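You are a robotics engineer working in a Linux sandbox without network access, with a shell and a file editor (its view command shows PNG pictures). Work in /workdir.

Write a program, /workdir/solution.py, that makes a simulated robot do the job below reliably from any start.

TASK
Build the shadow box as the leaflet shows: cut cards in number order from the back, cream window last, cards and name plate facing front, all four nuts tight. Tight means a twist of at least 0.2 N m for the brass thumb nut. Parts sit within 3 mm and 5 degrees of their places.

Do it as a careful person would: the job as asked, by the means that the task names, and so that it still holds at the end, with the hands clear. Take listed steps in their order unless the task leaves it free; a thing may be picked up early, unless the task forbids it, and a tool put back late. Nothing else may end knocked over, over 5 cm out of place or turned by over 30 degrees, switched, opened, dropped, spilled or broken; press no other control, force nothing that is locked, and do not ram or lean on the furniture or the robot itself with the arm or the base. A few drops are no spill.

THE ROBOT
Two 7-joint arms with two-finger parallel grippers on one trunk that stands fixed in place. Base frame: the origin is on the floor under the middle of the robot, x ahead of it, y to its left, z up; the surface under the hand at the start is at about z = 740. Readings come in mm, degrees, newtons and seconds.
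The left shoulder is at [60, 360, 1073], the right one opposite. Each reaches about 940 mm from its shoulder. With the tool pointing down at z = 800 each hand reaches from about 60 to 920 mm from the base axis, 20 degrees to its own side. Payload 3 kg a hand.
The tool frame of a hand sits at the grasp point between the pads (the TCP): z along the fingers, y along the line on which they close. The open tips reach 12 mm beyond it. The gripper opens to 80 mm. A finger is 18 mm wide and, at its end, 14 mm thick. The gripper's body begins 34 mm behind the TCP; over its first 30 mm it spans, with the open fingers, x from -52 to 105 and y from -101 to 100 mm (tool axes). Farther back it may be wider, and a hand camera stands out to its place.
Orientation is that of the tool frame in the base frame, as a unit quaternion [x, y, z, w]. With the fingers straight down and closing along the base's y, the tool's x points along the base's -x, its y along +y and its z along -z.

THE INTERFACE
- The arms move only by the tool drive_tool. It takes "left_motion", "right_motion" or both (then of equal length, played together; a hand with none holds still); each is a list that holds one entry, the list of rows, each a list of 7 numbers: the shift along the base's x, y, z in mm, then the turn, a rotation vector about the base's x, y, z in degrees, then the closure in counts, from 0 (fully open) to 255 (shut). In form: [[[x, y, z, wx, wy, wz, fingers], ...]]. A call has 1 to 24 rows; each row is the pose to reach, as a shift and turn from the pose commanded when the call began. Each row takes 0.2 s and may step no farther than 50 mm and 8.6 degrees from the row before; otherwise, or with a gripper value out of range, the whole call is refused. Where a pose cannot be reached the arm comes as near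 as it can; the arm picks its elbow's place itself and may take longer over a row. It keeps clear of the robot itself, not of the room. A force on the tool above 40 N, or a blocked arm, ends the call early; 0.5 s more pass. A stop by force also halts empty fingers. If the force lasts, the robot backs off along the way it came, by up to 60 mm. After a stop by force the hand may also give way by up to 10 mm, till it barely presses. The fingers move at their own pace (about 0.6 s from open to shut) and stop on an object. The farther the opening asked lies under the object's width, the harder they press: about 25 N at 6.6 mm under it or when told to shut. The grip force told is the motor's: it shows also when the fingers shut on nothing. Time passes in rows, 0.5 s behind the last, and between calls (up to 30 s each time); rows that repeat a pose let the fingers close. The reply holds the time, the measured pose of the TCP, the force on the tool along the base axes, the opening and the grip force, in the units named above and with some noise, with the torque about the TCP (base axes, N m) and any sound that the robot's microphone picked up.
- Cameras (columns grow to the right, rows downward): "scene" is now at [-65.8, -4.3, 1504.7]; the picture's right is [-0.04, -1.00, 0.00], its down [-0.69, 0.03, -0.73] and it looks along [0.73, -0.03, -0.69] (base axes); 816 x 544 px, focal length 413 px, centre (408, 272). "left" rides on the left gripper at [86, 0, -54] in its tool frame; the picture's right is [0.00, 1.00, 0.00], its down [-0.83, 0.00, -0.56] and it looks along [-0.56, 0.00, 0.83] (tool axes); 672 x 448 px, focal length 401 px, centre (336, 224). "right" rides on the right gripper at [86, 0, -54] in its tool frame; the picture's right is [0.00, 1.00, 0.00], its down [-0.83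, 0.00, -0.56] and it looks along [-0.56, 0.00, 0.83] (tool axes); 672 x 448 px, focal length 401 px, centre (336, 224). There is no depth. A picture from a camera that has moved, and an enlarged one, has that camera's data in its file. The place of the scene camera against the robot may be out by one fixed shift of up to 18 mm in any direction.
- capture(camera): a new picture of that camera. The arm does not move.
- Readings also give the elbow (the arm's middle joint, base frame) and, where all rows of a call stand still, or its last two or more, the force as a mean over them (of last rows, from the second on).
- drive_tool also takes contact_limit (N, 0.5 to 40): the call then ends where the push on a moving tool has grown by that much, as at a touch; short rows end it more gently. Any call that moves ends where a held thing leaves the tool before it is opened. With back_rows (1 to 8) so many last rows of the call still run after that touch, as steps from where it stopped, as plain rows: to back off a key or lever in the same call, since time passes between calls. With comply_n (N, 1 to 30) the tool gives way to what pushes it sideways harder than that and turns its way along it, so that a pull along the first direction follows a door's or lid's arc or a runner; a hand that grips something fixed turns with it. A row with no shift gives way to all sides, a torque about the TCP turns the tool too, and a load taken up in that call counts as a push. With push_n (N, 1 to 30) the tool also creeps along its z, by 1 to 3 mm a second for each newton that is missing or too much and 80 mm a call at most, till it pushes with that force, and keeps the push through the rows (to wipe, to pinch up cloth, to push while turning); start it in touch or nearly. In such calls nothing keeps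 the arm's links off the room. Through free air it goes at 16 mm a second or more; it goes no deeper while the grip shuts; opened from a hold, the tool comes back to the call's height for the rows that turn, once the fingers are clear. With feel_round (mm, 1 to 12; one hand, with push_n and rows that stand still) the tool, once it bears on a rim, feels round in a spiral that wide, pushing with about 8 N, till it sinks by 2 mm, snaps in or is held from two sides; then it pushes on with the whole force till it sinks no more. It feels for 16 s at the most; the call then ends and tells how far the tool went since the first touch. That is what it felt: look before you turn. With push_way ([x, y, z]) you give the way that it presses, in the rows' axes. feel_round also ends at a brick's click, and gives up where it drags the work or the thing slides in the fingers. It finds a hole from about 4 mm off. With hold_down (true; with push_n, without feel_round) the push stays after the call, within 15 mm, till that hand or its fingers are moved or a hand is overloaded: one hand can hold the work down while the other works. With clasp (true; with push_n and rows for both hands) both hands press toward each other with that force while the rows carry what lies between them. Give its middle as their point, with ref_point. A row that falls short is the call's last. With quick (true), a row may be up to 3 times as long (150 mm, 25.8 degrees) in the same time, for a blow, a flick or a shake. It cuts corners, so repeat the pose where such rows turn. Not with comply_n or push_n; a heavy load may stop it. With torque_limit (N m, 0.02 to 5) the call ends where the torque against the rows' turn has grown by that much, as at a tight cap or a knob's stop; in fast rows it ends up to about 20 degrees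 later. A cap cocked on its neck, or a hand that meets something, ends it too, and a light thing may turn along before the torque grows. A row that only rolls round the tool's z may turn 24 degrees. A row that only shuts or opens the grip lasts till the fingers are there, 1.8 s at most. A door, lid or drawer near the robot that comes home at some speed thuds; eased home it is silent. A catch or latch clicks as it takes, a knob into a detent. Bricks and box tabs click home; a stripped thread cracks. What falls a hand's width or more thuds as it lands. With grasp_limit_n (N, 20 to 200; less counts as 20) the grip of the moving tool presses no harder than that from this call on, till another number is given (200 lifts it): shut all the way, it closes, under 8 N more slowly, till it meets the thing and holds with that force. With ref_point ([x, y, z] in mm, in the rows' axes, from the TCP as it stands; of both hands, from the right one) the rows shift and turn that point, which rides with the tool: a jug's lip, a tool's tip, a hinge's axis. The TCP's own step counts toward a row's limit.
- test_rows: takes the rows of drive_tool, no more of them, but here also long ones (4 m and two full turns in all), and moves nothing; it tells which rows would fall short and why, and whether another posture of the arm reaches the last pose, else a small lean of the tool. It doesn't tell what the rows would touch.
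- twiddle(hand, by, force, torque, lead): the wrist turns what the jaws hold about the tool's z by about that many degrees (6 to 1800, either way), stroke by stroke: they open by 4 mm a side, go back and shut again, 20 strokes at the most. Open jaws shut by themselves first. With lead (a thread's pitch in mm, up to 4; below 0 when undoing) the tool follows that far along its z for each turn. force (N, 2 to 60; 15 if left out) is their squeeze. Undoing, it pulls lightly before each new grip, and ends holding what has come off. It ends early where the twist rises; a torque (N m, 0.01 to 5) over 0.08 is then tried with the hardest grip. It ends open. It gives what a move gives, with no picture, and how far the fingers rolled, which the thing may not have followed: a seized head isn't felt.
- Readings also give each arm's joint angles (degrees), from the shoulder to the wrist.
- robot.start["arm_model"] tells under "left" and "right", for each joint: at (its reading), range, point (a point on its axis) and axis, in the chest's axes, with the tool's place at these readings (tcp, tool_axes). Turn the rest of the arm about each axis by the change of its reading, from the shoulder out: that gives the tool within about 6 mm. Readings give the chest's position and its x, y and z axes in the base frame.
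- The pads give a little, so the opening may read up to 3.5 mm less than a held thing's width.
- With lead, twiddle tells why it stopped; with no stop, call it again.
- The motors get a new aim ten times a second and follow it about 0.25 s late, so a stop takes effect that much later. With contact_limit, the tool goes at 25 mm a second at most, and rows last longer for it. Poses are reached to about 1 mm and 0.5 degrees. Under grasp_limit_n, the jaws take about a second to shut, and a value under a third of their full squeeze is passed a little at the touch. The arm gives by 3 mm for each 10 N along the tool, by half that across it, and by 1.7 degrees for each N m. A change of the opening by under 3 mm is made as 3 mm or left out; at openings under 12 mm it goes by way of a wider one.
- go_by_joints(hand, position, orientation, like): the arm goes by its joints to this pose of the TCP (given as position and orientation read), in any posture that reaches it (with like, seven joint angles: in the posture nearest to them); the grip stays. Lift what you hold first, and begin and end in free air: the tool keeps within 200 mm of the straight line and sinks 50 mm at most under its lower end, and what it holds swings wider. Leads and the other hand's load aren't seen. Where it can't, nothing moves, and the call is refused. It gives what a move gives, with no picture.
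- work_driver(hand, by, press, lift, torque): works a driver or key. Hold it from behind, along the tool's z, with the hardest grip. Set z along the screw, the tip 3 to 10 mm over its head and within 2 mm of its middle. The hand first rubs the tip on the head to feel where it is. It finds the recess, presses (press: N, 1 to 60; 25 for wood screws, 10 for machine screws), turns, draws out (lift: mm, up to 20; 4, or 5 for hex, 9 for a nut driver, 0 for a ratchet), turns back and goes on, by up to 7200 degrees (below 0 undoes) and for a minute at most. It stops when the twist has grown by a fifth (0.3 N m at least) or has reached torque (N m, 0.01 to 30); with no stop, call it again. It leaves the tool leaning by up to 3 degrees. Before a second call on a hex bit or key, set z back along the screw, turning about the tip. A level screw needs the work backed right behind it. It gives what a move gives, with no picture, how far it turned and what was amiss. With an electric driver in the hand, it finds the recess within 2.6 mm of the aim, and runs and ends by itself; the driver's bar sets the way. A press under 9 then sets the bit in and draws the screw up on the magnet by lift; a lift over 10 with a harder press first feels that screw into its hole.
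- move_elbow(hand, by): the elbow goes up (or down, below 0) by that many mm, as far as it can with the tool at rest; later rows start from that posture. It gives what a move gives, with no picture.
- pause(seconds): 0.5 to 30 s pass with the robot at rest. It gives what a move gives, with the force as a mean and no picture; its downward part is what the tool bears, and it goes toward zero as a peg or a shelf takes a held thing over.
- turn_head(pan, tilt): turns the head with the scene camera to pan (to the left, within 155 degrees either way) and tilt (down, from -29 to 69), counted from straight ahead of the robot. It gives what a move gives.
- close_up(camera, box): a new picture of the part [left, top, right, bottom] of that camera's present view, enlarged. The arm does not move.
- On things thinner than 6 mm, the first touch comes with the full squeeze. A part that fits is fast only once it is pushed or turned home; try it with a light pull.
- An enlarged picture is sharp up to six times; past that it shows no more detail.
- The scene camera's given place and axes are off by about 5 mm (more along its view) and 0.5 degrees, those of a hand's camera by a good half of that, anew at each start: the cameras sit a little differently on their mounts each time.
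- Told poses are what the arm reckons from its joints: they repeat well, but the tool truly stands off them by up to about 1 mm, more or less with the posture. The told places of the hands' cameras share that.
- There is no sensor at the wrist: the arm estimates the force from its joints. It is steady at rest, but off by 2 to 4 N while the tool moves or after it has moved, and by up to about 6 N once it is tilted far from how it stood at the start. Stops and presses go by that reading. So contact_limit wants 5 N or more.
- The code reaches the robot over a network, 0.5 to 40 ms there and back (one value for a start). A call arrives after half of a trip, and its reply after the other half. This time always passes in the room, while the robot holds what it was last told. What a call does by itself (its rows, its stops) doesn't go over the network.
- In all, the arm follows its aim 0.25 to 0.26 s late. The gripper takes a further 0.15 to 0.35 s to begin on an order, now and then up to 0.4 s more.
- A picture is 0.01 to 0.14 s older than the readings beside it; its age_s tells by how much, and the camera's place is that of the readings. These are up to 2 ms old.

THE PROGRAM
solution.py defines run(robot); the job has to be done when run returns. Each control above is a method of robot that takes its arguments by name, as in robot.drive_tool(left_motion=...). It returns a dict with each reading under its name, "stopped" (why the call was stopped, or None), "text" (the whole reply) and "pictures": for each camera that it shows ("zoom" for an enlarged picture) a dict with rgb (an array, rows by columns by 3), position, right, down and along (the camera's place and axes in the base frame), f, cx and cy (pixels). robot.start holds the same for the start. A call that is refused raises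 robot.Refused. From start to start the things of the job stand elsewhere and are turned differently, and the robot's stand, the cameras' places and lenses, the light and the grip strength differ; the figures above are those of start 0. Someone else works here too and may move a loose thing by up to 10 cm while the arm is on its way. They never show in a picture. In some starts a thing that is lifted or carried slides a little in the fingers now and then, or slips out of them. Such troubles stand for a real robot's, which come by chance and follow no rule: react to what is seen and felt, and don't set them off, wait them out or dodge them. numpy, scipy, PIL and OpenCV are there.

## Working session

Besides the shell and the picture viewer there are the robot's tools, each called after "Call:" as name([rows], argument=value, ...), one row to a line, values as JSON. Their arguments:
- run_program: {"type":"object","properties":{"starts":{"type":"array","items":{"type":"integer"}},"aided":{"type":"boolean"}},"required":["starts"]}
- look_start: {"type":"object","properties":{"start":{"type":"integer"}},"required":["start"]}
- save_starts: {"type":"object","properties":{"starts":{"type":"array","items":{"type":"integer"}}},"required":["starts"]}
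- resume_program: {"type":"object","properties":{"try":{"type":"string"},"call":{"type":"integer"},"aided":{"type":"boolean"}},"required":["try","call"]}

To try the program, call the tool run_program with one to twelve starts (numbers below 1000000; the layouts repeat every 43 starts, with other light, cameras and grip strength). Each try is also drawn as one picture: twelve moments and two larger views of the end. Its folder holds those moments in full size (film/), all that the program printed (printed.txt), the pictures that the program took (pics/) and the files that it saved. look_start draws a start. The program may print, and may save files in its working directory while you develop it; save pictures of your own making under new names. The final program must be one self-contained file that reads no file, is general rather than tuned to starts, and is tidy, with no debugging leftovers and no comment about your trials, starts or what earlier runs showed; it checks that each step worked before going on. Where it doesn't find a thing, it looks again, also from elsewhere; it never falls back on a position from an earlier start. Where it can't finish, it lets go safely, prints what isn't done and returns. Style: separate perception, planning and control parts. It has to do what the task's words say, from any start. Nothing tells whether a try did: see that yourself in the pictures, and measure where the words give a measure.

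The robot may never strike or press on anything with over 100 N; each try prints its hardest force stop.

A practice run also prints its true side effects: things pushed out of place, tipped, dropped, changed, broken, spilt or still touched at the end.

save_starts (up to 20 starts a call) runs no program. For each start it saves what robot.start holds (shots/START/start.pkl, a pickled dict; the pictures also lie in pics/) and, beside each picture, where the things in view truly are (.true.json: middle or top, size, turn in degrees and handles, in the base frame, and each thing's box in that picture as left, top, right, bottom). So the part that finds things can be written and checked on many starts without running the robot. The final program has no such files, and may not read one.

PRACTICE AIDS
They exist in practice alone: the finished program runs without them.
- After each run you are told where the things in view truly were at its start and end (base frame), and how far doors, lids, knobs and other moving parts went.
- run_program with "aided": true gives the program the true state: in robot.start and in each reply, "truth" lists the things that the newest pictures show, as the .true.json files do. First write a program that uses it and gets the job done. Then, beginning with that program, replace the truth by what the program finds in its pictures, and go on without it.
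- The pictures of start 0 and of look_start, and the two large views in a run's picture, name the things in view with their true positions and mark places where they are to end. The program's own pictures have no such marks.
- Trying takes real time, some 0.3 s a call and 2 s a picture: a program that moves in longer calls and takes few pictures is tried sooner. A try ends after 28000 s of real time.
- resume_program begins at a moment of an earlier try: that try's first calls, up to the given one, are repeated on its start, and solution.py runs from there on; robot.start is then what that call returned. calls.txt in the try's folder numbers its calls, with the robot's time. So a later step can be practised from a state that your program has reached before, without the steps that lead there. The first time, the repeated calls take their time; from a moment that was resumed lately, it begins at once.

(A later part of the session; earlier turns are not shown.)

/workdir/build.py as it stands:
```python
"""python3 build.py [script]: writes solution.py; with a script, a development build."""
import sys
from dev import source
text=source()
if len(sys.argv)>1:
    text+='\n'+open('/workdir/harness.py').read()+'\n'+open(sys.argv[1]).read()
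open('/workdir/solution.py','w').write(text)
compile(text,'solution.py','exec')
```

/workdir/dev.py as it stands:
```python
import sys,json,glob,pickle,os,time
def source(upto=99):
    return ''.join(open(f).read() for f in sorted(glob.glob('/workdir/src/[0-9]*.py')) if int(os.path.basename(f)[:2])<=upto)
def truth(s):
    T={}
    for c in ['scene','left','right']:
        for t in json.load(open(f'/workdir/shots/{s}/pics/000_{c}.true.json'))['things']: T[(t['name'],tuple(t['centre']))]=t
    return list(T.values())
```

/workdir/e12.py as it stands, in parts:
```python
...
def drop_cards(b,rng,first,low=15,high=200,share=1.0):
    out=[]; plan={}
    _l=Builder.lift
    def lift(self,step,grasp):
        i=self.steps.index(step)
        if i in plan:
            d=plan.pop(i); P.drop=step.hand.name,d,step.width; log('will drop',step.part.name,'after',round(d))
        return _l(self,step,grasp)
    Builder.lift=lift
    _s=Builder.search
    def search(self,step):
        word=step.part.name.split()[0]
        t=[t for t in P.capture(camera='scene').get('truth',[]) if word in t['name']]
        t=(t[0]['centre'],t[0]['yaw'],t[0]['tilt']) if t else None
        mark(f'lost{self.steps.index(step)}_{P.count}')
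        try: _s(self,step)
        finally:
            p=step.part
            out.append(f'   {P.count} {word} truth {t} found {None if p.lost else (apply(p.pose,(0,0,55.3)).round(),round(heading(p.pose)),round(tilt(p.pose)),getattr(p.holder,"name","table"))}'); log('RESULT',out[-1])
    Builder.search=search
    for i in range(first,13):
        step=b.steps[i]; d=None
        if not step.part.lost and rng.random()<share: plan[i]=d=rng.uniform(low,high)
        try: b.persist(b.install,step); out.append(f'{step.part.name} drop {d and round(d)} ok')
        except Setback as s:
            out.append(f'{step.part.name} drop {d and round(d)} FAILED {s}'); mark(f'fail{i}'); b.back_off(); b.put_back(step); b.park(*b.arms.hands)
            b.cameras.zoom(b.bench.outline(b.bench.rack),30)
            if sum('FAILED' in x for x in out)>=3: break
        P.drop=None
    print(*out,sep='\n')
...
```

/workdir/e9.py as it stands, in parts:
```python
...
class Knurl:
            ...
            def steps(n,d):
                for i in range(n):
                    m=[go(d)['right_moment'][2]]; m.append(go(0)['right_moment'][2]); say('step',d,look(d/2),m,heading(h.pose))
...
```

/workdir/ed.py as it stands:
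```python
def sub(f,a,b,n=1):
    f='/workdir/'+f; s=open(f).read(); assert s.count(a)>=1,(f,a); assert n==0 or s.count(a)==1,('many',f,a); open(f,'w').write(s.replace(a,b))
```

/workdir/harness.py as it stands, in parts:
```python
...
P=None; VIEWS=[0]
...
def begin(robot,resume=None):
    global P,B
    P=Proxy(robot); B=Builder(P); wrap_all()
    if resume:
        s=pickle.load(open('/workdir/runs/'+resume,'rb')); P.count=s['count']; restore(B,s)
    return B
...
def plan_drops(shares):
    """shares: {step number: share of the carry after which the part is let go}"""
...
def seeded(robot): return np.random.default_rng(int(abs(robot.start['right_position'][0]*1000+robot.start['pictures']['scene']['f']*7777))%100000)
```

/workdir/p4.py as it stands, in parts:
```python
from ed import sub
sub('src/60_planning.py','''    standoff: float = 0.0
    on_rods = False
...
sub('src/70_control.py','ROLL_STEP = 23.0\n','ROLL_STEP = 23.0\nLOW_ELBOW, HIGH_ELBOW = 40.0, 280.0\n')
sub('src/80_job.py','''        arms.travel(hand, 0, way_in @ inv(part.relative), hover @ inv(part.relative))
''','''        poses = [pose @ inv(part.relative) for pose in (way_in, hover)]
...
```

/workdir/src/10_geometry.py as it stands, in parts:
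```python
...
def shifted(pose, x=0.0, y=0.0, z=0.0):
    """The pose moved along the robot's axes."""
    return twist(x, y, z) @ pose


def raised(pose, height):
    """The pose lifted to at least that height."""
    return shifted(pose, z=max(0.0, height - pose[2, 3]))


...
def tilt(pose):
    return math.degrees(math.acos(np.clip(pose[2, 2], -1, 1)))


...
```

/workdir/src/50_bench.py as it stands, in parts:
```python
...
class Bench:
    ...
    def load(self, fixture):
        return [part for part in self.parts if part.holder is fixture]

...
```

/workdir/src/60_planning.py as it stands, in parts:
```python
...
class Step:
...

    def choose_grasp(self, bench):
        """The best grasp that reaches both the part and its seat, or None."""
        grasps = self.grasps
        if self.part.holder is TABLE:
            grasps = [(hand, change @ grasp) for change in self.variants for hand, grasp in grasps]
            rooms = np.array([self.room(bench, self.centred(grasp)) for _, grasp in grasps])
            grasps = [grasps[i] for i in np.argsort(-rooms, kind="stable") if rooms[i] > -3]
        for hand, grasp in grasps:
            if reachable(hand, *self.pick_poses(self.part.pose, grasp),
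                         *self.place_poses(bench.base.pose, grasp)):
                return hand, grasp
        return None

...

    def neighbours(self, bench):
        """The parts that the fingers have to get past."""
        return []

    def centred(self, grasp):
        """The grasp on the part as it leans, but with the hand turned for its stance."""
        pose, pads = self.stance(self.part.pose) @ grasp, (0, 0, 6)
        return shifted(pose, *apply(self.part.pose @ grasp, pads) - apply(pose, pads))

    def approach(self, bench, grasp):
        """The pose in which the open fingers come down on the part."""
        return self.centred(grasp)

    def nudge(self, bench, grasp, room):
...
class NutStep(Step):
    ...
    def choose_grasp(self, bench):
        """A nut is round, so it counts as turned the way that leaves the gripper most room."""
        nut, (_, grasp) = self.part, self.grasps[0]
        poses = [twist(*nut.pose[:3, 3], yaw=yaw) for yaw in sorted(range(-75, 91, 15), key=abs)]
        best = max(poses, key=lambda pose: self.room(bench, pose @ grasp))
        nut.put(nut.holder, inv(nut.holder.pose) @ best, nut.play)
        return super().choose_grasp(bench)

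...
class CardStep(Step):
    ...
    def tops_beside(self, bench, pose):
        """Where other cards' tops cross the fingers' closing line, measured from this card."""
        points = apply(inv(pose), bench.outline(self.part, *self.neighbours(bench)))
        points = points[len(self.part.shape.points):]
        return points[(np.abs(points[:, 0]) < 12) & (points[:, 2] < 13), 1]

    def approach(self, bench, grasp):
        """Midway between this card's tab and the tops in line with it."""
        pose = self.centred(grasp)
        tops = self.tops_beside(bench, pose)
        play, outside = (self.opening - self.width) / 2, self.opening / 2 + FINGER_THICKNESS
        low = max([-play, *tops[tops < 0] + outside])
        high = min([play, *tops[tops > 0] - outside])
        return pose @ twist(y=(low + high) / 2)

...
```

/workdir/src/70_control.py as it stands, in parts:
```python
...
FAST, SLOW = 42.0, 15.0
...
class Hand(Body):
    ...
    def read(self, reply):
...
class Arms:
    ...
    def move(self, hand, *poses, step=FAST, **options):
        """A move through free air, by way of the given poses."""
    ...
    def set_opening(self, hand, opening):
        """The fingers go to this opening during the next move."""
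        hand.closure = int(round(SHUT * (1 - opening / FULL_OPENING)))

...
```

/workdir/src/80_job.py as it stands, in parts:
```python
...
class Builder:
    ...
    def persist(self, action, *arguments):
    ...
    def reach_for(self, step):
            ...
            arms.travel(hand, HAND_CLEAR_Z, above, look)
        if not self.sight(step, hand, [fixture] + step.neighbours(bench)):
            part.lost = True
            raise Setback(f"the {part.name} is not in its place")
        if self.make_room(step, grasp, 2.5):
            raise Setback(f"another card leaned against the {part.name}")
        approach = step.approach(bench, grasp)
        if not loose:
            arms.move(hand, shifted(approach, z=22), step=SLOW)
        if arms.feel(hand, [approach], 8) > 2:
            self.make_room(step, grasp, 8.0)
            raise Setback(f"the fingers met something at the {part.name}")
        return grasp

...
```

```bash
cd /workdir; python3 - <<'EOF'
import pickle,glob,numpy as np
np.set_printoptions(suppress=True,linewidth=200,precision=2)
from scipy.spatial.transform import Rotation as R
for f in sorted(glob.glob('runs/056_start35/v/021[0-5]*'))+sorted(glob.glob('runs/056_start35/v/043[2-6]*'))+sorted(glob.glob('runs/056_start35/v/044[0-3]*')):
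    s=pickle.load(open(f,'rb'))['state']
    aim,cl,pose,op=s['hands']['left']
    print(f,aim[:3,3],pose[:3,3],R.from_matrix(pose[:3,:3]).as_euler('zyx',degrees=True),cl,op)
    for n in ('teal card 4','pink card 9'):
        print('    ',n,s['things'][n][0],s['things'][n][3][:3,3],R.from_matrix(s['things'][n][3][:3,:3]).as_rotvec(degrees=True))
EOF
grep -n POSTURE runs/056_start35/printed.txt | head
```

```text
runs/056_start35/v/0210_scene.pkl [756.17 193.27 923.84] [756.2 193.1 924.1] [-89.84   0.   180.  ] 215 12.9
     teal card 4 rack [117.69  30.93  25.96] [  0.28 -17.18   0.12]
     pink card 9 rack [92.89  0.04 12.07] [ 0.02 -3.2   0.14]
runs/056_start35/v/0211_left.pkl [756.17 193.27 923.84] [756.2 193.1 924.1] [-89.84   0.   180.  ] 215 12.9
     teal card 4 rack [117.69  30.93  25.96] [  0.28 -17.18   0.12]
     pink card 9 rack [92.89  0.04 12.07] [ 0.02 -3.2   0.14]
runs/056_start35/v/0215_scene.pkl [754.9 193.3 878.9] [754.9 193.3 878.9] [ -90.      0.65 -179.51] 255 1.5
     teal card 4 rack [117.93  31.24  26.28] [  0.28 -17.19   0.18]
     pink card 9 rack [92.83  0.12 12.04] [-0.01 -3.21 -0.02]
runs/056_start35/v/0432_scene.pkl [733.01 200.44 925.05] [732.8 200.1 925.4] [ -89.51   -0.16 -178.7 ] 215 12.6
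     teal card 4 base [22.33 -0.1  21.43] [0.07 0.05 0.27]
     pink card 9 rack [94.65 39.18 26.81] [  0.59 -43.55  -1.02]
runs/056_start35/v/0433_left.pkl [733.01 200.44 925.05] [732.8 200.1 925.4] [ -89.51   -0.16 -178.7 ] 215 12.6
     teal card 4 base [22.33 -0.1  21.43] [0.07 0.05 0.27]
     pink card 9 rack [94.65 39.18 26.81] [  0.59 -43.55  -1.02]
runs/056_start35/v/0435_scene.pkl [699.4 202.5 875. ] [699.4 202.5 875. ] [ -89.6     0.16 -179.35] 215 11.4
     teal card 4 base [22.33 -0.1  21.43] [0.07 0.05 0.27]
     pink card 9 rack [94.59 39.49 26.55] [  0.51 -43.28  -0.93]
runs/056_start35/v/0440_left.pkl [732.76 201.41 924.3 ] [732.8 201.6 924.2] [ -89.35    0.08 -179.43] 215 12.6
     teal card 4 base [22.33 -0.1  21.43] [0.07 0.05 0.27]
     pink card 9 rack [94.59 39.49 26.55] [  0.51 -43.28  -0.93]
runs/056_start35/v/0442_scene.pkl [700.5 202.1 875. ] [700.5 202.1 875. ] [ -89.52    0.65 -179.03] 215 11.4
     teal card 4 base [22.33 -0.1  21.43] [0.07 0.05 0.27]
     pink card 9 rack [94.56 39.52 26.51] [  0.52 -43.28  -0.91]
2:[11 t=17] POSTURE drive_tool left [15.7, 21.5, 22.2, 101.9, -9.7, 58.5, 111.6] [232.1, 279.0, 1338.9] [583.6, -13.0, 999.8]
```

```bash
cd /workdir/runs; for s in 3 16 27 35; do echo == $s; sed -n '/drop None ok\|drop [0-9]* \(ok\|FAILED\)\|^   [0-9]* [a-z]* truth/p' 056_start$s/printed.txt | grep -v "None ok" | cut -c1-170; done; grep -n -A28 "RESULT    34[0-9] beige" 056_start3/printed.txt | cut -c1-160 | head -70
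```

```text
== 3
   138 yellow truth ([656.0, 220.0, 819.0], -90.0, 17) found (array([656., 220., 819.]), 0, 17, 'rack')
yellow card 2 drop 156 ok
   188 purple truth ([781.0, 195.0, 820.0], -90.0, 15) found (array([781., 194., 823.]), 0, 18, 'rack')
purple card 3 drop 76 ok
   259 teal truth ([883.0, 189.0, 754.0], -93.0, 104) found None
   284 teal truth ([883.0, 189.0, 754.0], -93.0, 104) found None
   309 teal truth ([883.0, 189.0, 754.0], -93.0, 104) found None
teal card 4 drop 72 FAILED the teal card 4 is nowhere that the fingers could take it from
   342 beige truth ([640.0, 199.0, 819.0], -92.0, 17) found (array([640., 199., 818.]), -2, 18, 'rack')
beige card 5 drop 95 FAILED another card leaned against the beige card 5
   401 brown truth ([735.0, 220.0, 819.0], -92.0, 18) found (array([735., 220., 818.]), -2, 18, 'rack')
brown card 6 drop 132 ok
   461 red truth ([525.0, 205.0, 755.0], -91.0, 105) found None
   485 red truth ([525.0, 205.0, 755.0], -91.0, 105) found None
   509 red truth ([525.0, 205.0, 755.0], -91.0, 105) found None
red card 7 drop 105 FAILED the red card 7 is nowhere that the fingers could take it from
== 16
   115 blue truth ([733.0, 187.0, 807.0], -90.0, 3) found (array([733., 187., 807.]), 0, 3, 'rack')
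blue card 1 drop 20 ok
   174 yellow truth ([587.0, 216.0, 820.0], -90.0, 15) found (array([587., 216., 820.]), 0, 15, 'rack')
yellow card 2 drop 160 ok
   223 purple truth ([650.0, 203.0, 819.0], -89.0, 16) found (array([649., 203., 820.]), 1, 17, 'rack')
   251 purple truth ([523.0, -90.0, 817.0], -90.0, 0) found (array([523., -90., 817.]), 0, 0, 'base')
purple card 3 drop 98 ok
   281 teal truth ([718.0, 168.0, 819.0], -94.0, 19) found (array([718., 168., 818.]), -4, 20, 'rack')
teal card 4 drop 189 FAILED the teal card 4 is not in its place
   337 beige truth ([635.0, 215.0, 820.0], -91.0, 15) found (array([635., 215., 820.]), -1, 15, 'rack')
beige card 5 drop 70 ok
brown card 6 drop 168 FAILED another card leaned against the brown card 6
   436 red truth ([487.0, 224.0, 755.0], -89.0, 105) found None
   460 red truth ([487.0, 224.0, 755.0], -89.0, 105) found None
   484 red truth ([487.0, 224.0, 755.0], -89.0, 105) found None
red card 7 drop 142 FAILED the red card 7 is nowhere that the fingers could take it from
== 27
   143 yellow truth ([570.0, 203.0, 815.0], -90.0, 6) found (array([571., 203., 815.]), 0, 6, 'rack')
yellow card 2 drop 129 ok
   192 purple truth ([680.0, 193.0, 819.0], -90.0, 16) found (array([680., 193., 819.]), 0, 16, 'rack')
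purple card 3 drop 31 ok
   242 teal truth ([769.0, 196.0, 819.0], -90.0, 16) found (array([769., 196., 818.]), 0, 17, 'rack')
teal card 4 drop 32 ok
   291 beige truth ([604.0, 204.0, 819.0], -90.0, 16) found (array([604., 204., 820.]), 0, 16, 'rack')
beige card 5 drop 106 ok
   341 brown truth ([699.0, 207.0, 818.0], -90.0, 15) found (array([699., 207., 818.]), 0, 15, 'rack')
brown card 6 drop 99 ok
   413 red truth ([468.0, 156.0, 741.0], -89.0, 90) found None
   448 red truth ([468.0, 156.0, 741.0], -89.0, 90) found None
   483 red truth ([468.0, 156.0, 741.0], -89.0, 90) found None
red card 7 drop 167 FAILED the red card 7 is nowhere that the fingers could take it from
   515 white truth ([670.0, 197.0, 816.0], -91.0, 27) found (array([669., 197., 815.]), 0, 26, 'rack')
white card 8 drop 26 FAILED another card leaned against the white card 8
   595 green truth ([593.0, 217.0, 816.0], -90.0, 7) found (array([594., 217., 816.]), 0, 7, 'rack')
green card 10 drop 135 ok
   655 cream truth ([752.0, 184.0, 767.0], -89.0, 90) found None
   679 cream truth ([752.0, 184.0, 767.0], -89.0, 90) found None
   703 cream truth ([752.0, 184.0, 767.0], -89.0, 90) found None
cream window drop 35 FAILED the cream window is nowhere that the fingers could take it from
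== 35
   137 yellow truth ([586.0, 164.0, 819.0], -90.0, 17) found (array([587., 164., 819.]), 0, 17, 'rack')
yellow card 2 drop 129 ok
   208 teal truth ([768.0, 168.0, 819.0], -90.0, 17) found (array([768., 168., 819.]), 0, 17, 'rack')
   238 teal truth ([758.0, 167.0, 821.0], -90.0, 3) found (array([758., 168., 821.]), 0, 3, 'rack')
teal card 4 drop 114 ok
   309 brown truth ([697.0, 169.0, 818.0], -90.0, 16) found (array([697., 169., 817.]), 0, 16, 'rack')
brown card 6 drop 158 ok
   380 white truth ([641.0, 140.0, 814.0], -90.0, 6) found (array([641., 140., 818.]), 0, 6, 'rack')
white card 8 drop 48 ok
   430 pink truth ([723.0, 176.0, 807.0], -91.0, 43) found (array([723., 177., 807.]), -1, 44, 'rack')
pink card 9 drop 154 FAILED the left hand fell short
362:[342 t=620] RESULT    342 beige truth ([640.0, 199.0, 819.0], -92.0, 17) found (array([640., 199., 818.]), -2, 18, 'rack')
363-[345 t=634] track rack () ['0344_scene', '0345_left'] 0.94 [702.76 183.41  -2.55] moved [-0.33 -0.42  0.02] 0.1s
364-[345 t=634] measure ['0344_scene', '0345_left'] sway [-0.    0.24 -0.28] [-0.19 -0.08 -0.08]
365-       beige card 5 0.91 [-0.4  -0.02 -0.38  0.   -0.01  0.04]
366-       rack 0.94 [-0.25  0.02  0.    0.    0.   -0.01]
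367-       green card 10 0.96 [-0.2  -0.47  1.    0.05 -3.14 -0.14]
368-[347 t=637] feel limit 5 left 0.0 force [ 0.5 -0.3 -0.3] at [608.6 173.2 884.7]
369-Trying again: another card leaned against the beige card 5.
370-[348 t=638] SETBACK another card leaned against the beige card 5
371-[354 t=642] track rack () ['0353_scene', '0354_left'] 0.97 [702.7  183.61  -2.54] moved [0.19 0.17 0.02] 0.1s
372-[354 t=642] measure ['0353_scene', '0354_left'] sway [-0.07  0.22 -0.07] [ 0.12 -0.08  0.04]
373-       beige card 5 0.9 [-0.22  0.07  0.26 -0.03  0.25  0.08]
374-       rack 0.95 [ 0.01  0.1   0.    0.    0.   -0.04]
375-       green card 10 0.95 [-0.2   0.05 -0.05 -0.01  0.13 -0.02]
376-[356 t=645] STOPPED drive_tool stopped in row 2 (left hand): the force on the tool changed by as much as was asked; the commanded pose now li [610.7, 173.8,
377-[357 t=646] STOPPED drive_tool stopped in row 1 (left hand): the force on the tool changed by as much as was asked; the commanded pose now li [611.0, 173.8,
378-[357 t=646] feel limit 5 left 2.6 force [ 0.3 -1.4  0.5] at [611.  173.8 884.3]
379-Trying again: another card leaned against the beige card 5.
380-[358 t=648] SETBACK another card leaned against the beige card 5
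381-[364 t=652] track rack () ['0363_scene', '0364_left'] 0.95 [702.72 183.39  -2.56] moved [ 0.02 -0.31  0.02] 0.1s
382-[364 t=652] measure ['0363_scene', '0364_left'] sway [ 0.08  0.21 -0.42] [-0.08 -0.17 -0.04]
383-       beige card 5 0.92 [-0.01  0.3  -0.18  0.01 -0.29  0.02]
384-       rack 0.96 [-0.26 -0.07  0.    0.    0.   -0.01]
385-       green card 10 0.94 [-0.04 -0.    0.06  0.   -0.12 -0.01]
386-[366 t=654] feel limit 5 left -0.2 force [-1.1 -1.7  2.1] at [609.2 173.8 884.5]
387-[367 t=656] MARK fail6
388-[367 t=656] SETBACK another card leaned against the beige card 5
389-[372 t=661] ===== install7 brown card 6
390-[375 t=665] track rack () ['0374_scene', '0375_left'] 0.81 [702.4  183.9   -2.52] moved [-0.08  0.56  0.05] 0.3s
```

```bash
cd /workdir/runs; for s in 3 16 27 35; do echo == $s; sed -n '/drop None ok\|drop [0-9]* \(ok\|FAILED\)\|^   [0-9]* [a-z]* truth\|SETBACK/p' 055_start$s/printed.txt | grep -v "None ok\|held thing left" | cut -c1-150 | uniq | awk 'NR<=45'; done; grep -n -A22 "def lift" 055_start3/solution.py | head -30
```

```text
== 3
[186 t=279] SETBACK the fingers cannot get at the purple card 3
[189 t=281] SETBACK the fingers cannot get at the purple card 3
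[192 t=282] SETBACK the fingers cannot get at the purple card 3
[351 t=512] SETBACK the brown card 6 does not go in
[361 t=527] SETBACK the brown card 6 does not go in
[371 t=541] SETBACK the brown card 6 does not go in
[419 t=610] SETBACK the fingers missed the red card 7
[445 t=649] SETBACK the fingers missed the red card 7
[460 t=668] SETBACK the fingers cannot get at the red card 7
   137 yellow truth ([656.0, 216.0, 819.0], -90.0, 17) found (array([656., 216., 819.]), 0, 17, 'table')
yellow card 2 drop 156 ok
   186 purple truth ([765.0, 189.0, 814.0], -90.0, 6) found (array([764., 190., 815.]), 1, 6, 'table')
purple card 3 drop 76 FAILED the fingers cannot get at the purple card 3
   234 teal truth ([804.0, 196.0, 819.0], -93.0, 16) found (array([804., 197., 819.]), -4, 16, 'table')
teal card 4 drop 72 ok
   283 beige truth ([639.0, 198.0, 819.0], -93.0, 17) found (array([639., 198., 819.]), -3, 17, 'table')
beige card 5 drop 95 ok
   333 brown truth ([734.0, 213.0, 818.0], -93.0, 16) found (array([734., 213., 818.]), -3, 16, 'table')
brown card 6 drop 132 FAILED the brown card 6 does not go in
   408 red truth ([613.0, 203.0, 815.0], -93.0, 29) found (array([613., 203., 815.]), -3, 29, 'table')
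   433 red truth ([603.0, 204.0, 811.0], -93.0, 38) found (array([603., 204., 811.]), -3, 38, 'table')
   460 red truth ([547.0, 206.0, 760.0], -86.0, 73) found (array([547., 206., 760.]), -3, 73, 'table')
red card 7 drop 105 FAILED the fingers cannot get at the red card 7
== 16
[375 t=535] SETBACK the fingers missed the brown card 6
[389 t=553] SETBACK the fingers cannot get at the brown card 6
[392 t=555] SETBACK the fingers cannot get at the brown card 6
[435 t=610] SETBACK the red card 7 has left the fingers
[460 t=648] SETBACK the base had to be searched for
[480 t=673] SETBACK the red card 7 is not in its place
[502 t=702] SETBACK the white card 8 does not go in
[512 t=711] SETBACK the white card 8 does not go in
[521 t=719] SETBACK the white card 8 does not go in
[531 t=729] SETBACK the white card 8 does not go in
   115 blue truth ([739.0, 187.0, 807.0], -90.0, 3) found (array([737., 187., 807.]), 0, 2, 'rack')
blue card 1 drop 20 ok
   163 yellow truth ([556.0, 220.0, 819.0], -90.0, 17) found (array([557., 221., 819.]), 0, 17, 'table')
yellow card 2 drop 160 ok
   213 purple truth ([680.0, 194.0, 819.0], -90.0, 17) found (array([680., 194., 820.]), 0, 17, 'table')
purple card 3 drop 98 ok
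   264 teal truth ([694.0, 136.0, 820.0], -90.0, 13) found (array([694., 136., 820.]), 0, 13, 'table')
teal card 4 drop 189 ok
   314 beige truth ([604.0, 198.0, 819.0], -90.0, 17) found (array([604., 198., 820.]), 0, 17, 'table')
beige card 5 drop 70 ok
   364 brown truth ([742.0, 223.0, 815.0], -90.0, 29) found (array([742., 223., 814.]), 0, 30, 'table')
   389 brown truth ([733.0, 227.0, 805.0], -87.0, 47) found (array([733., 227., 805.]), 3, 47, 'table')
brown card 6 drop 168 FAILED the fingers cannot get at the brown card 6
   423 red truth ([547.0, 212.0, 816.0], -90.0, 7) found (array([547., 212., 817.]), 0, 5, 'table')
   452 red truth ([479.0, -90.0, 895.0], -92.0, 31) found (array([479., -90., 895.]), -2, 31, 'table')
red card 7 drop 142 FAILED the red card 7 is not in its place
== 27
[196 t=299] SETBACK the fingers met something at the purple card 3
[405 t=577] SETBACK the fingers met something at the red card 7
[420 t=597] SETBACK the fingers missed the red card 7
[434 t=614] SETBACK the fingers cannot get at the red card 7
[534 t=742] SETBACK the fingers cannot get at the green card 10
[537 t=744] SETBACK the fingers cannot get at the green card 10
[540 t=746] SETBACK the fingers cannot get at the green card 10
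[578 t=794] SETBACK the fingers met something at the cream window
[593 t=810] SETBACK the fingers missed the cream window
[607 t=827] SETBACK the fingers cannot get at the cream window
   140 yellow truth ([555.0, 211.0, 819.0], -90.0, 17) found (array([555., 211., 819.]), 0, 17, 'table')
yellow card 2 drop 129 ok
   189 purple truth ([680.0, 195.0, 819.0], -90.0, 16) found (array([680., 195., 820.]), 0, 17, 'table')
purple card 3 drop 31 ok
   251 teal truth ([769.0, 194.0, 818.0], -90.0, 14) found (array([769., 194., 818.]), 0, 14, 'table')
teal card 4 drop 32 ok
   300 beige truth ([635.0, 209.0, 819.0], -92.0, 17) found (array([634., 209., 819.]), -2, 18, 'table')
beige card 5 drop 106 ok
   351 brown truth ([714.0, 188.0, 808.0], -90.0, 2) found (array([714., 187., 807.]), 0, 2, 'rack')
brown card 6 drop 99 ok
   399 red truth ([576.0, 226.0, 813.0], -90.0, 31) found (array([576., 226., 814.]), 0, 31, 'table')
   434 red truth ([516.0, 226.0, 757.0], -103.0, 73) found (array([515., 226., 758.]), -12, 73, 'table')
red card 7 drop 167 FAILED the fingers cannot get at the red card 7
   465 white truth ([642.0, 188.0, 807.0], -90.0, 0) found (array([644., 187., 807.]), 0, 2, 'rack')
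white card 8 drop 26 ok
   534 green truth ([648.0, 221.0, 767.0], -86.0, 90) found (array([648., 221., 767.]), 115, 90, 'table')
green card 10 drop 135 FAILED the fingers cannot get at the green card 10
   572 cream truth ([693.0, 191.0, 821.0], -90.0, 0) found (array([693., 191., 820.]), 0, 0, 'table')
   607 cream truth ([752.0, 192.0, 767.0], -90.0, 90) found (array([752., 192., 768.]), 172, 90, 'table')
cream window drop 35 FAILED the fingers cannot get at the cream window
== 35
[353 t=499] SETBACK the fingers met something at the white card 8
[360 t=505] SETBACK the white card 8 is not in its place
[375 t=529] SETBACK the fingers cannot get at the white card 8
[412 t=576] SETBACK the fingers met something at the pink card 9
[421 t=587] SETBACK the fingers met something at the pink card 9
[430 t=598] SETBACK the fingers met something at the pink card 9
   136 yellow truth ([555.0, 166.0, 819.0], -90.0, 17) found (array([556., 166., 820.]), 0, 17, 'table')
yellow card 2 drop 129 ok
   206 teal truth ([768.0, 162.0, 819.0], -90.0, 17) found (array([768., 163., 819.]), 0, 17, 'table')
teal card 4 drop 114 ok
   277 brown truth ([697.0, 168.0, 819.0], -90.0, 16) found (array([697., 168., 820.]), 0, 16, 'table')
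brown card 6 drop 158 ok
   347 white truth ([669.0, 147.0, 816.0], -91.0, 27) found (array([668., 147., 816.]), 0, 26, 'table')
   375 white truth ([658.0, 143.0, 808.0], -94.0, 42) found (array([657., 143., 808.]), -4, 42, 'table')
white card 8 drop 48 FAILED the fingers cannot get at the white card 8
   406 pink truth ([724.0, 177.0, 811.0], -91.0, 37) found (array([724., 177., 811.]), -1, 38, 'table')
pink card 9 drop 154 FAILED the fingers met something at the pink card 9
1875:    def lift(self, step, grasp):
1876-        arms, part, hand = self.arms, step.part, step.hand
1877-        level, _, gate = step.pick_poses(part.pose, grasp)
1878-        pinch = step.centred(grasp)
1879-        if part.holder is TABLE:
1880-            pinch = level
1881-            arms.move(hand, pinch, step=5)
1882-        arms.set_opening(hand, 0)
1883-        arms.move(hand, pinch)
1884-        arms.grip({hand: 0})
1885-        if not step.holds(hand.opening):
1886-            part.lost = True
1887-            arms.grip({hand: step.opening})
1888-            raise Setback(f"the fingers missed the {part.name}")
1889-        if part.holder is self.bench.base:
1890-            gate = shifted(level, z=step.entry + 24)
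1891-        part.put(hand, inv(grasp), step.play)
1892-        arms.move(hand, level, shifted(level, z=3), shifted(level, z=24), step=8)
1893-        arms.move(hand, gate)
1894-
1895-    def aim(self, step):
1896-        """Holds the part over its seat, and measures both in the same pictures."""
1897-        arms, bench, part, hand = self.arms, self.bench, step.part, step.hand
--
2179:    def lift(self,step,grasp):
2180-        i=self.steps.index(step)
2181-        if i in shares:
2182-            level,_,gate=step.pick_poses(step.part.pose,grasp); end=step.place_poses(self.bench.base.pose,grasp)[1]
2183-            total=gap(level,gate)[0]+gap(gate,end)[0]; d=max(30,shares.pop(i)*total)
2184-            P.drop=step.hand.name,d,step.width; log('will drop',step.part.name,'after',round(d),'of',round(total))
```

```bash
cd /workdir; cp -r src src_old5; cat > ed1.py <<'EOF'
from ed import sub
sub('src/60_planning.py','''    def choose_grasp(self, bench):
        """Takes less of the tab where that keeps the fingertips over the other cards."""
        choice = super().choose_grasp(bench)
        if choice is None or tilt(self.part.pose) > 45:
            return None
        hand, grasp = choice
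        clear = [higher for higher in (grasp, shifted(grasp, z=3.5))
                 if not len(self.tops_beside(bench, self.centred(higher)))]
        return hand, (clear or [grasp])[0]
''','''    def choose_grasp(self, bench):
        return super().choose_grasp(bench) if tilt(self.part.pose) < 48 else None

    def propped(self):
        """A card that leans more would slide away at its foot."""
        return 9 < tilt(self.part.pose) < 22
''')
sub('src/60_planning.py','''    def approach(self, bench, grasp):
        """Midway between this card's tab and the tops in line with it."""
        pose = self.centred(grasp)
''','''    def round_tab(self, bench, grasp):
        """The fingers round the tab, and higher if that keeps them over the other cards."""
        poses = [shifted(self.centred(grasp), z=z) for z in (0, 2, 4, 6)]
        clear = [pose for pose in poses if not len(self.tops_beside(bench, pose))]
        return (clear or poses)[0] if self.propped() else poses[0]

    def approach(self, bench, grasp):
        """Midway between this card's tab and the tops in line with it."""
        pose = self.round_tab(bench, grasp)
''')
sub('src/60_planning.py','''        pose = self.centred(grasp)
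        nearest =''','''        pose = self.round_tab(bench, grasp)
        nearest =''')
sub('src/60_planning.py','''    def neighbours(self, bench):
        """The parts that the fingers have to get past."""
''','''    def propped(self):
        """Whether the part leans on something, and the open fingers are to stand it up."""
        return False

    def neighbours(self, bench):
        """The parts that the fingers have to get past."""
''')
sub('src/80_job.py','''            arms.move(hand, shifted(approach, z=22), step=SLOW)
''','''            arms.move(hand, raised(approach, hand.aim[2, 3]), shifted(approach, z=22), step=SLOW)
''')
sub('src/80_job.py','''        arms.set_opening(hand, 0)
        arms.move(hand, step.centred(grasp))
''','''        if step.propped():
            arms.move(hand, level, step=5)
        pinch = level if step.propped() else step.centred(grasp)
        arms.set_opening(hand, 0)
        arms.move(hand, pinch, lag=12.0)
''')
EOF
python3 ed1.py; cat > e10.py <<'EOF'
ATTEMPTS=4
exec(open('/workdir/e12.py').read().split('def run(')[0])
def run(robot):
    x,y,_=robot.start['right_position']; f=robot.start['pictures']['scene']['f'] if 'scene' in robot.start.get('pictures',{}) else 0
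    name=open('/workdir/resume.txt').read().strip()
    b=begin(robot,name); first=int(name.split('lost')[1].split('_')[0])
    try: drop_cards(b,np.random.default_rng(1),first,15,190,0.9)
    except Exception: traceback.print_exc(file=sys.stdout)
EOF
echo 056_start3/mark_lost6_330.pkl > resume.txt; python3 build.py e10.py; python3 lint.py | head -3
```

```text
undefined: {'drop_cards'}
```

Call:
resume_program(try="056_start3", call=330, aided=true)

```text
start 3: the program ran to its end; ended at 1256 s after 335 calls; force stops 0; side effects: none; picture: runs/057_start3/film.png
truly, at the start (base frame, mm): shadow box base middle [760.0, -83.0, 814.0], turned -89.0 degrees; grooved side middle [765.0, 72.0, 808.0], turned 90.0 degrees; grooved side middle [765.0, -469.0, 814.0], turned -90.0 degrees; blue cut card middle [837.0, 187.0, 807.0], turned -90.0 degrees; yellow cut card middle [672.0, 187.0, 807.0], turned -90.0 degrees; purple cut card middle [767.0, 187.0, 807.0], turned -90.0 degrees; teal cut card middle [885.0, 187.0, 807.0], turned -90.0 degrees; beige cut card middle [720.0, 187.0, 807.0], turned -90.0 degrees; brown cut card middle [814.0, 187.0, 807.0], turned -90.0 degrees; red cut card middle [649.0, 187.0, 807.0], turned -90.0 degrees; white cut card middle [743.0, 187.0, 807.0], turned -90.0 degrees; pink cut card middle [861.0, 187.0, 807.0], turned -90.0 degrees; green cut card middle [696.0, 187.0, 808.0], turned -90.0 degrees; cream window card middle [790.0, 187.0, 808.0], turned -90.0 degrees; clear top plate middle [813.0, -338.0, 784.0], turned -90.0 degrees; brass name plate middle [660.0, -338.0, 769.0], turned -90.0 degrees
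truly, at the end (base frame, mm): shadow box base middle [479.0, -89.0, 814.0], turned -90.0 degrees; grooved side middle [487.0, -5.0, 818.0], turned 90.0 degrees; grooved side middle [487.0, -173.0, 818.0], turned -90.0 degrees; blue cut card middle [542.0, -90.0, 817.0], turned -90.0 degrees; yellow cut card middle [531.0, -90.0, 817.0], turned -90.0 degrees; purple cut card middle [520.0, -89.0, 817.0], turned -90.0 degrees; teal cut card middle [885.0, 189.0, 754.0], turned -93.0 degrees; beige cut card middle [498.0, -90.0, 817.0], turned -90.0 degrees; brown cut card middle [487.0, -90.0, 817.0], turned -90.0 degrees; red cut card middle [513.0, 205.0, 741.0], turned -93.0 degrees; white cut card middle [697.0, 193.0, 808.0], turned -96.0 degrees; pink cut card middle [767.0, 194.0, 811.0], turned -93.0 degrees; green cut card middle [635.0, 186.0, 807.0], turned -92.0 degrees; cream window card middle [730.0, 182.0, 807.0], turned -92.0 degrees; clear top plate middle [813.0, -338.0, 784.0], turned -90.0 degrees; brass name plate middle [660.0, -338.0, 769.0], turned -90.0 degrees
w 0.98 [ 0.16  0.38 -0.17  0.03 -0.04 -0.08]
[641 t=1230] feel limit 5 left 0.4 force [ 0.4  0.4 -0.3] at [717.  222.6 875.1]
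Trying again: another card leaned against the pink card 9.
[642 t=1232] SETBACK another card leaned against the pink card 9
[648 t=1236] track rack () ['0647_scene', '0648_left'] 0.8 [705.12 183.06  -2.47] moved [0.15 0.08 0.06] 0.3s
[648 t=1236] measure ['0647_scene', '0648_left'] sway [-0.04  0.19  0.41] [0.54 0.1  0.06]
       pink card 9 0.69 [ 0.46  0.15 -0.04 -0.07  1.21  0.13]
       rack 0.8 [ 0.11  0.01  0.    0.    0.   -0.09]
       white card 8 0.97 [0.08 0.05 0.07 0.01 1.98 0.02]
       cream window 0.99 [ 0.11 -0.52  0.08 -0.    1.8   0.02]
[650 t=1240] feel limit 5 left -0.3 force [ 1.4 -0.9  0.1] at [720.6 221.9 876. ]
Trying again: another card leaned against the pink card 9.
[651 t=1241] SETBACK another card leaned against the pink card 9
[657 t=1245] track rack () ['0656_scene', '0657_left'] 0.77 [705.1  183.34  -2.5 ] moved [-0.15  0.27  0.07] 0.3s
[657 t=1245] measure ['0656_scene', '0657_left'] sway [-0.16  0.22  0.42] [0.4  0.14 0.15]
       pink card 9 0.69 [ 0.02 -0.14 -0.11 -0.05  0.14 -0.05]
       rack 0.8 [ 0.06 -0.01  0.    0.    0.   -0.06]
       white card 8 0.97 [ 0.02  0.01  0.09  0.06  0.09 -0.05]
       cream window 0.98 [ 0.15 -0.04  0.02  0.01  0.05 -0.06]
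[659 t=1249] feel limit 5 left -1.1 force [-0.2 -1.3 -0.9] at [721.  221.9 875.2]
[660 t=1250] MARK fail10
[660 t=1250] SETBACK another card leaned against the pink card 9
   343 beige truth ([654.0, 195.0, 815.0], -92.0, 6) found (array([654., 195., 814.]), -2, 6, 'rack')
beige card 5 drop None ok
   394 brown truth ([727.0, 202.0, 821.0], -93.0, 3) found (array([727., 202., 821.]), -3, 3, 'rack')
brown card 6 drop 181 ok
   465 red truth ([513.0, 205.0, 741.0], -93.0, 90) found None
   500 red truth ([513.0, 205.0, 741.0], -93.0, 90) found None
   535 red truth ([513.0, 205.0, 741.0], -93.0, 90) found None
red card 7 drop 181 FAILED the red card 7 is nowhere that the fingers could take it from
   567 white truth ([706.0, 192.0, 816.0], -94.0, 27) found (array([705., 192., 816.]), -4, 26, 'rack')
   595 white truth ([694.0, 193.0, 808.0], -97.0, 42) found (array([694., 193., 808.]), -7, 42, 'rack')
white card 8 drop 89 FAILED another card leaned against the white card 8
   636 pink truth ([765.0, 194.0, 810.0], -93.0, 38) found (array([758., 195., 818.]), -4, 38, 'rack')
pink card 9 drop 87 FAILED another card leaned against the pink card 9
```

```bash
cd /workdir/runs; for d in $(ls -d 0*); do n=$(grep -c "=====" $d/printed.txt 2>/dev/null); l=$(grep -i "STOPPED\|Trying again" $d/printed.txt 2>/dev/null | grep -v practice | grep -i "left the\|slipp\|no longer\|lost" | cut -c1-110 | head -2 | tr '\n' '|'); if [ -n "$l" ]; then echo "$d steps=$n $l"; fi; done; echo; for d in $(ls -d 0*); do n=$(grep -c "===== install" $d/printed.txt 2>/dev/null); echo -n "$d:$n "; done
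```

```text
006_start0 steps=0 STOP stopped in row 3 (left hand): the held thing left the tool; the commanded pose is now the measured one|
032_start4 steps=0 6 [255, 255, 146] 3.3s stopped in row 14 (right hand): the held thing left the tool; the commanded pose is now|
042_start74 steps=3 [53 t=112] STOPPED drive_tool stopped in row 3 (right hand): the held thing left the tool; the commanded pose |[53 t=112] drive_tool ['heard: thud', 'stopped in row 3 (right hand): the held thing left the tool; the comman|
043_start74 steps=12 [186 t=300] STOPPED drive_tool stopped in row 3 (right hand): the held thing left the tool; the commanded pose|[186 t=300] drive_tool ['heard: thud', 'stopped in row 3 (right hand): the held thing left the tool; the comma|
047_start74 steps=2 [52 t=111] STOPPED drive_tool stopped in row 5 (right hand): the held thing left the tool; the commanded pose |[52 t=111] drive_tool ['heard: thud', 'stopped in row 5 (right hand): the held thing left the tool; the comman|
048_start165 steps=6 [194 t=319] STOPPED drive_tool stopped in row 8 (right hand): the held thing left the tool; the commanded pose|Trying again: stopped in row 8 (right hand): the held thing left the tool; the commanded pose is now the measu|
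049_start165 steps=6 [173 t=314] STOPPED drive_tool stopped in row 6 (right hand): the held thing left the tool; the commanded pose|Trying again: stopped in row 6 (right hand): the held thing left the tool; the commanded pose is now the measu|
050_start594419 steps=0 Trying again: stopped in row 5 (left hand): the held thing left the tool; the commanded pose is now the measur|
052_start0 steps=8 [130 t=208] STOPPED drive_tool stopped in row 4 (right hand): the held thing left the tool; the commanded pose|Trying again: stopped in row 4 (right hand): the held thing left the tool; the commanded pose is now the measu|
053_start100 steps=7 [144 t=237] STOPPED drive_tool stopped in row 5 (left hand): the held thing left the tool; the commanded pose |Trying again: stopped in row 5 (left hand): the held thing left the tool; the commanded pose is now the measur|
053_start46 steps=23 [150 t=243] STOPPED drive_tool stopped in row 8 (left hand): the held thing left the tool; the commanded pose |Trying again: stopped in row 8 (left hand): the held thing left the tool; the commanded pose is now the measur|
055_start16 steps=12 Trying again: the red card 7 has left the fingers.|
056_start16 steps=11 Trying again: the purple card 3 has left the fingers.|

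002_start1: 004_start0:0 005_start6:0 006_start0:0 007_start0:0 008_start18:0 009_start18:0 009_start6:0 010_start26:0 011_start26:0 012_start26:0 013_start26:0 014_start26:0 015_start26:0 016_start26:0 017_start26:0 018_start26:0 019_start26:0 020_start26:0 021_start26:0 022_start26:0 023_start26:0 024_start26:0 025_start26:0 026_start0:0 026_start1:0 026_start10:0 026_start11:0 026_start2:0 026_start3:0 026_start4:0 026_start5:0 026_start6:0 026_start7:0 026_start8:0 026_start9:0 027_start26:0 028_start26:0 029_start26:0 030_start18:17 030_start4:19 031_start4:0 032_start4:0 033_start4:0 034_start18:19 034_start24:19 035_start18:0 036_start24:0 037_start1:19 037_start21:19 037_start31:0 037_start33:19 038_start1:0 039_start33:0 040_start1:3 041_start4:19 041_start53:19 042_start46:19 042_start58:19 042_start63:19 042_start68:19 042_start74:1 042_start81:19 043_start74:12 044_start0:0 044_start15:0 044_start20:0 044_start25:0 044_start27:0 044_start36:0 044_start5:0 044_start9:0 045_start0:3 045_start15:3 045_start20:3 045_start25:3 045_start27:3 045_start36:3 045_start5:3 045_start9:3 046_start100:0 046_start117:0 047_start74:2 048_start130:2 048_start137:2 048_start144:2 048_start151:2 048_start158:4 048_start165:4 049_start130:2 049_start151:4 049_start158:2 049_start165:4 049_start172:3 049_start179:3 050_start201229:0 050_start40:0 050_start41:0 050_start42:0 050_start594419:0 050_start769762:0 051_start130:3 051_start151:3 052_start0:3 052_start130:3 052_start151:3 052_start165:3 053_start100:5 053_start130:19 053_start46:19 053_start769762:19 054_start100:3 055_start16:10 055_start27:13 055_start3:9 055_start35:13 056_start16:9 056_start27:13 056_start3:9 056_start35:13 057_start3:5 
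```

```bash
cd /workdir; cat > e13.py <<'EOF'
ATTEMPTS=4
exec(open('/workdir/e12.py').read().split('def run(')[0].replace('range(first,13)','range(first,7)'))
def run(robot):
    b=begin(robot); rng=seeded(robot)
    plan_drops({i:rng.uniform(0.15,0.6) for i in (0,1)})
    try:
        b.persist(b.survey); b.persist(b.bring_base)
        for s in b.steps[:2]:
            b.persist(b.install,s); P.drop=None
        drop_cards(b,rng,2,25,170,1.0)
    except Exception: traceback.print_exc(file=sys.stdout)
EOF
python3 build.py e13.py
```

```text
(no output)
```

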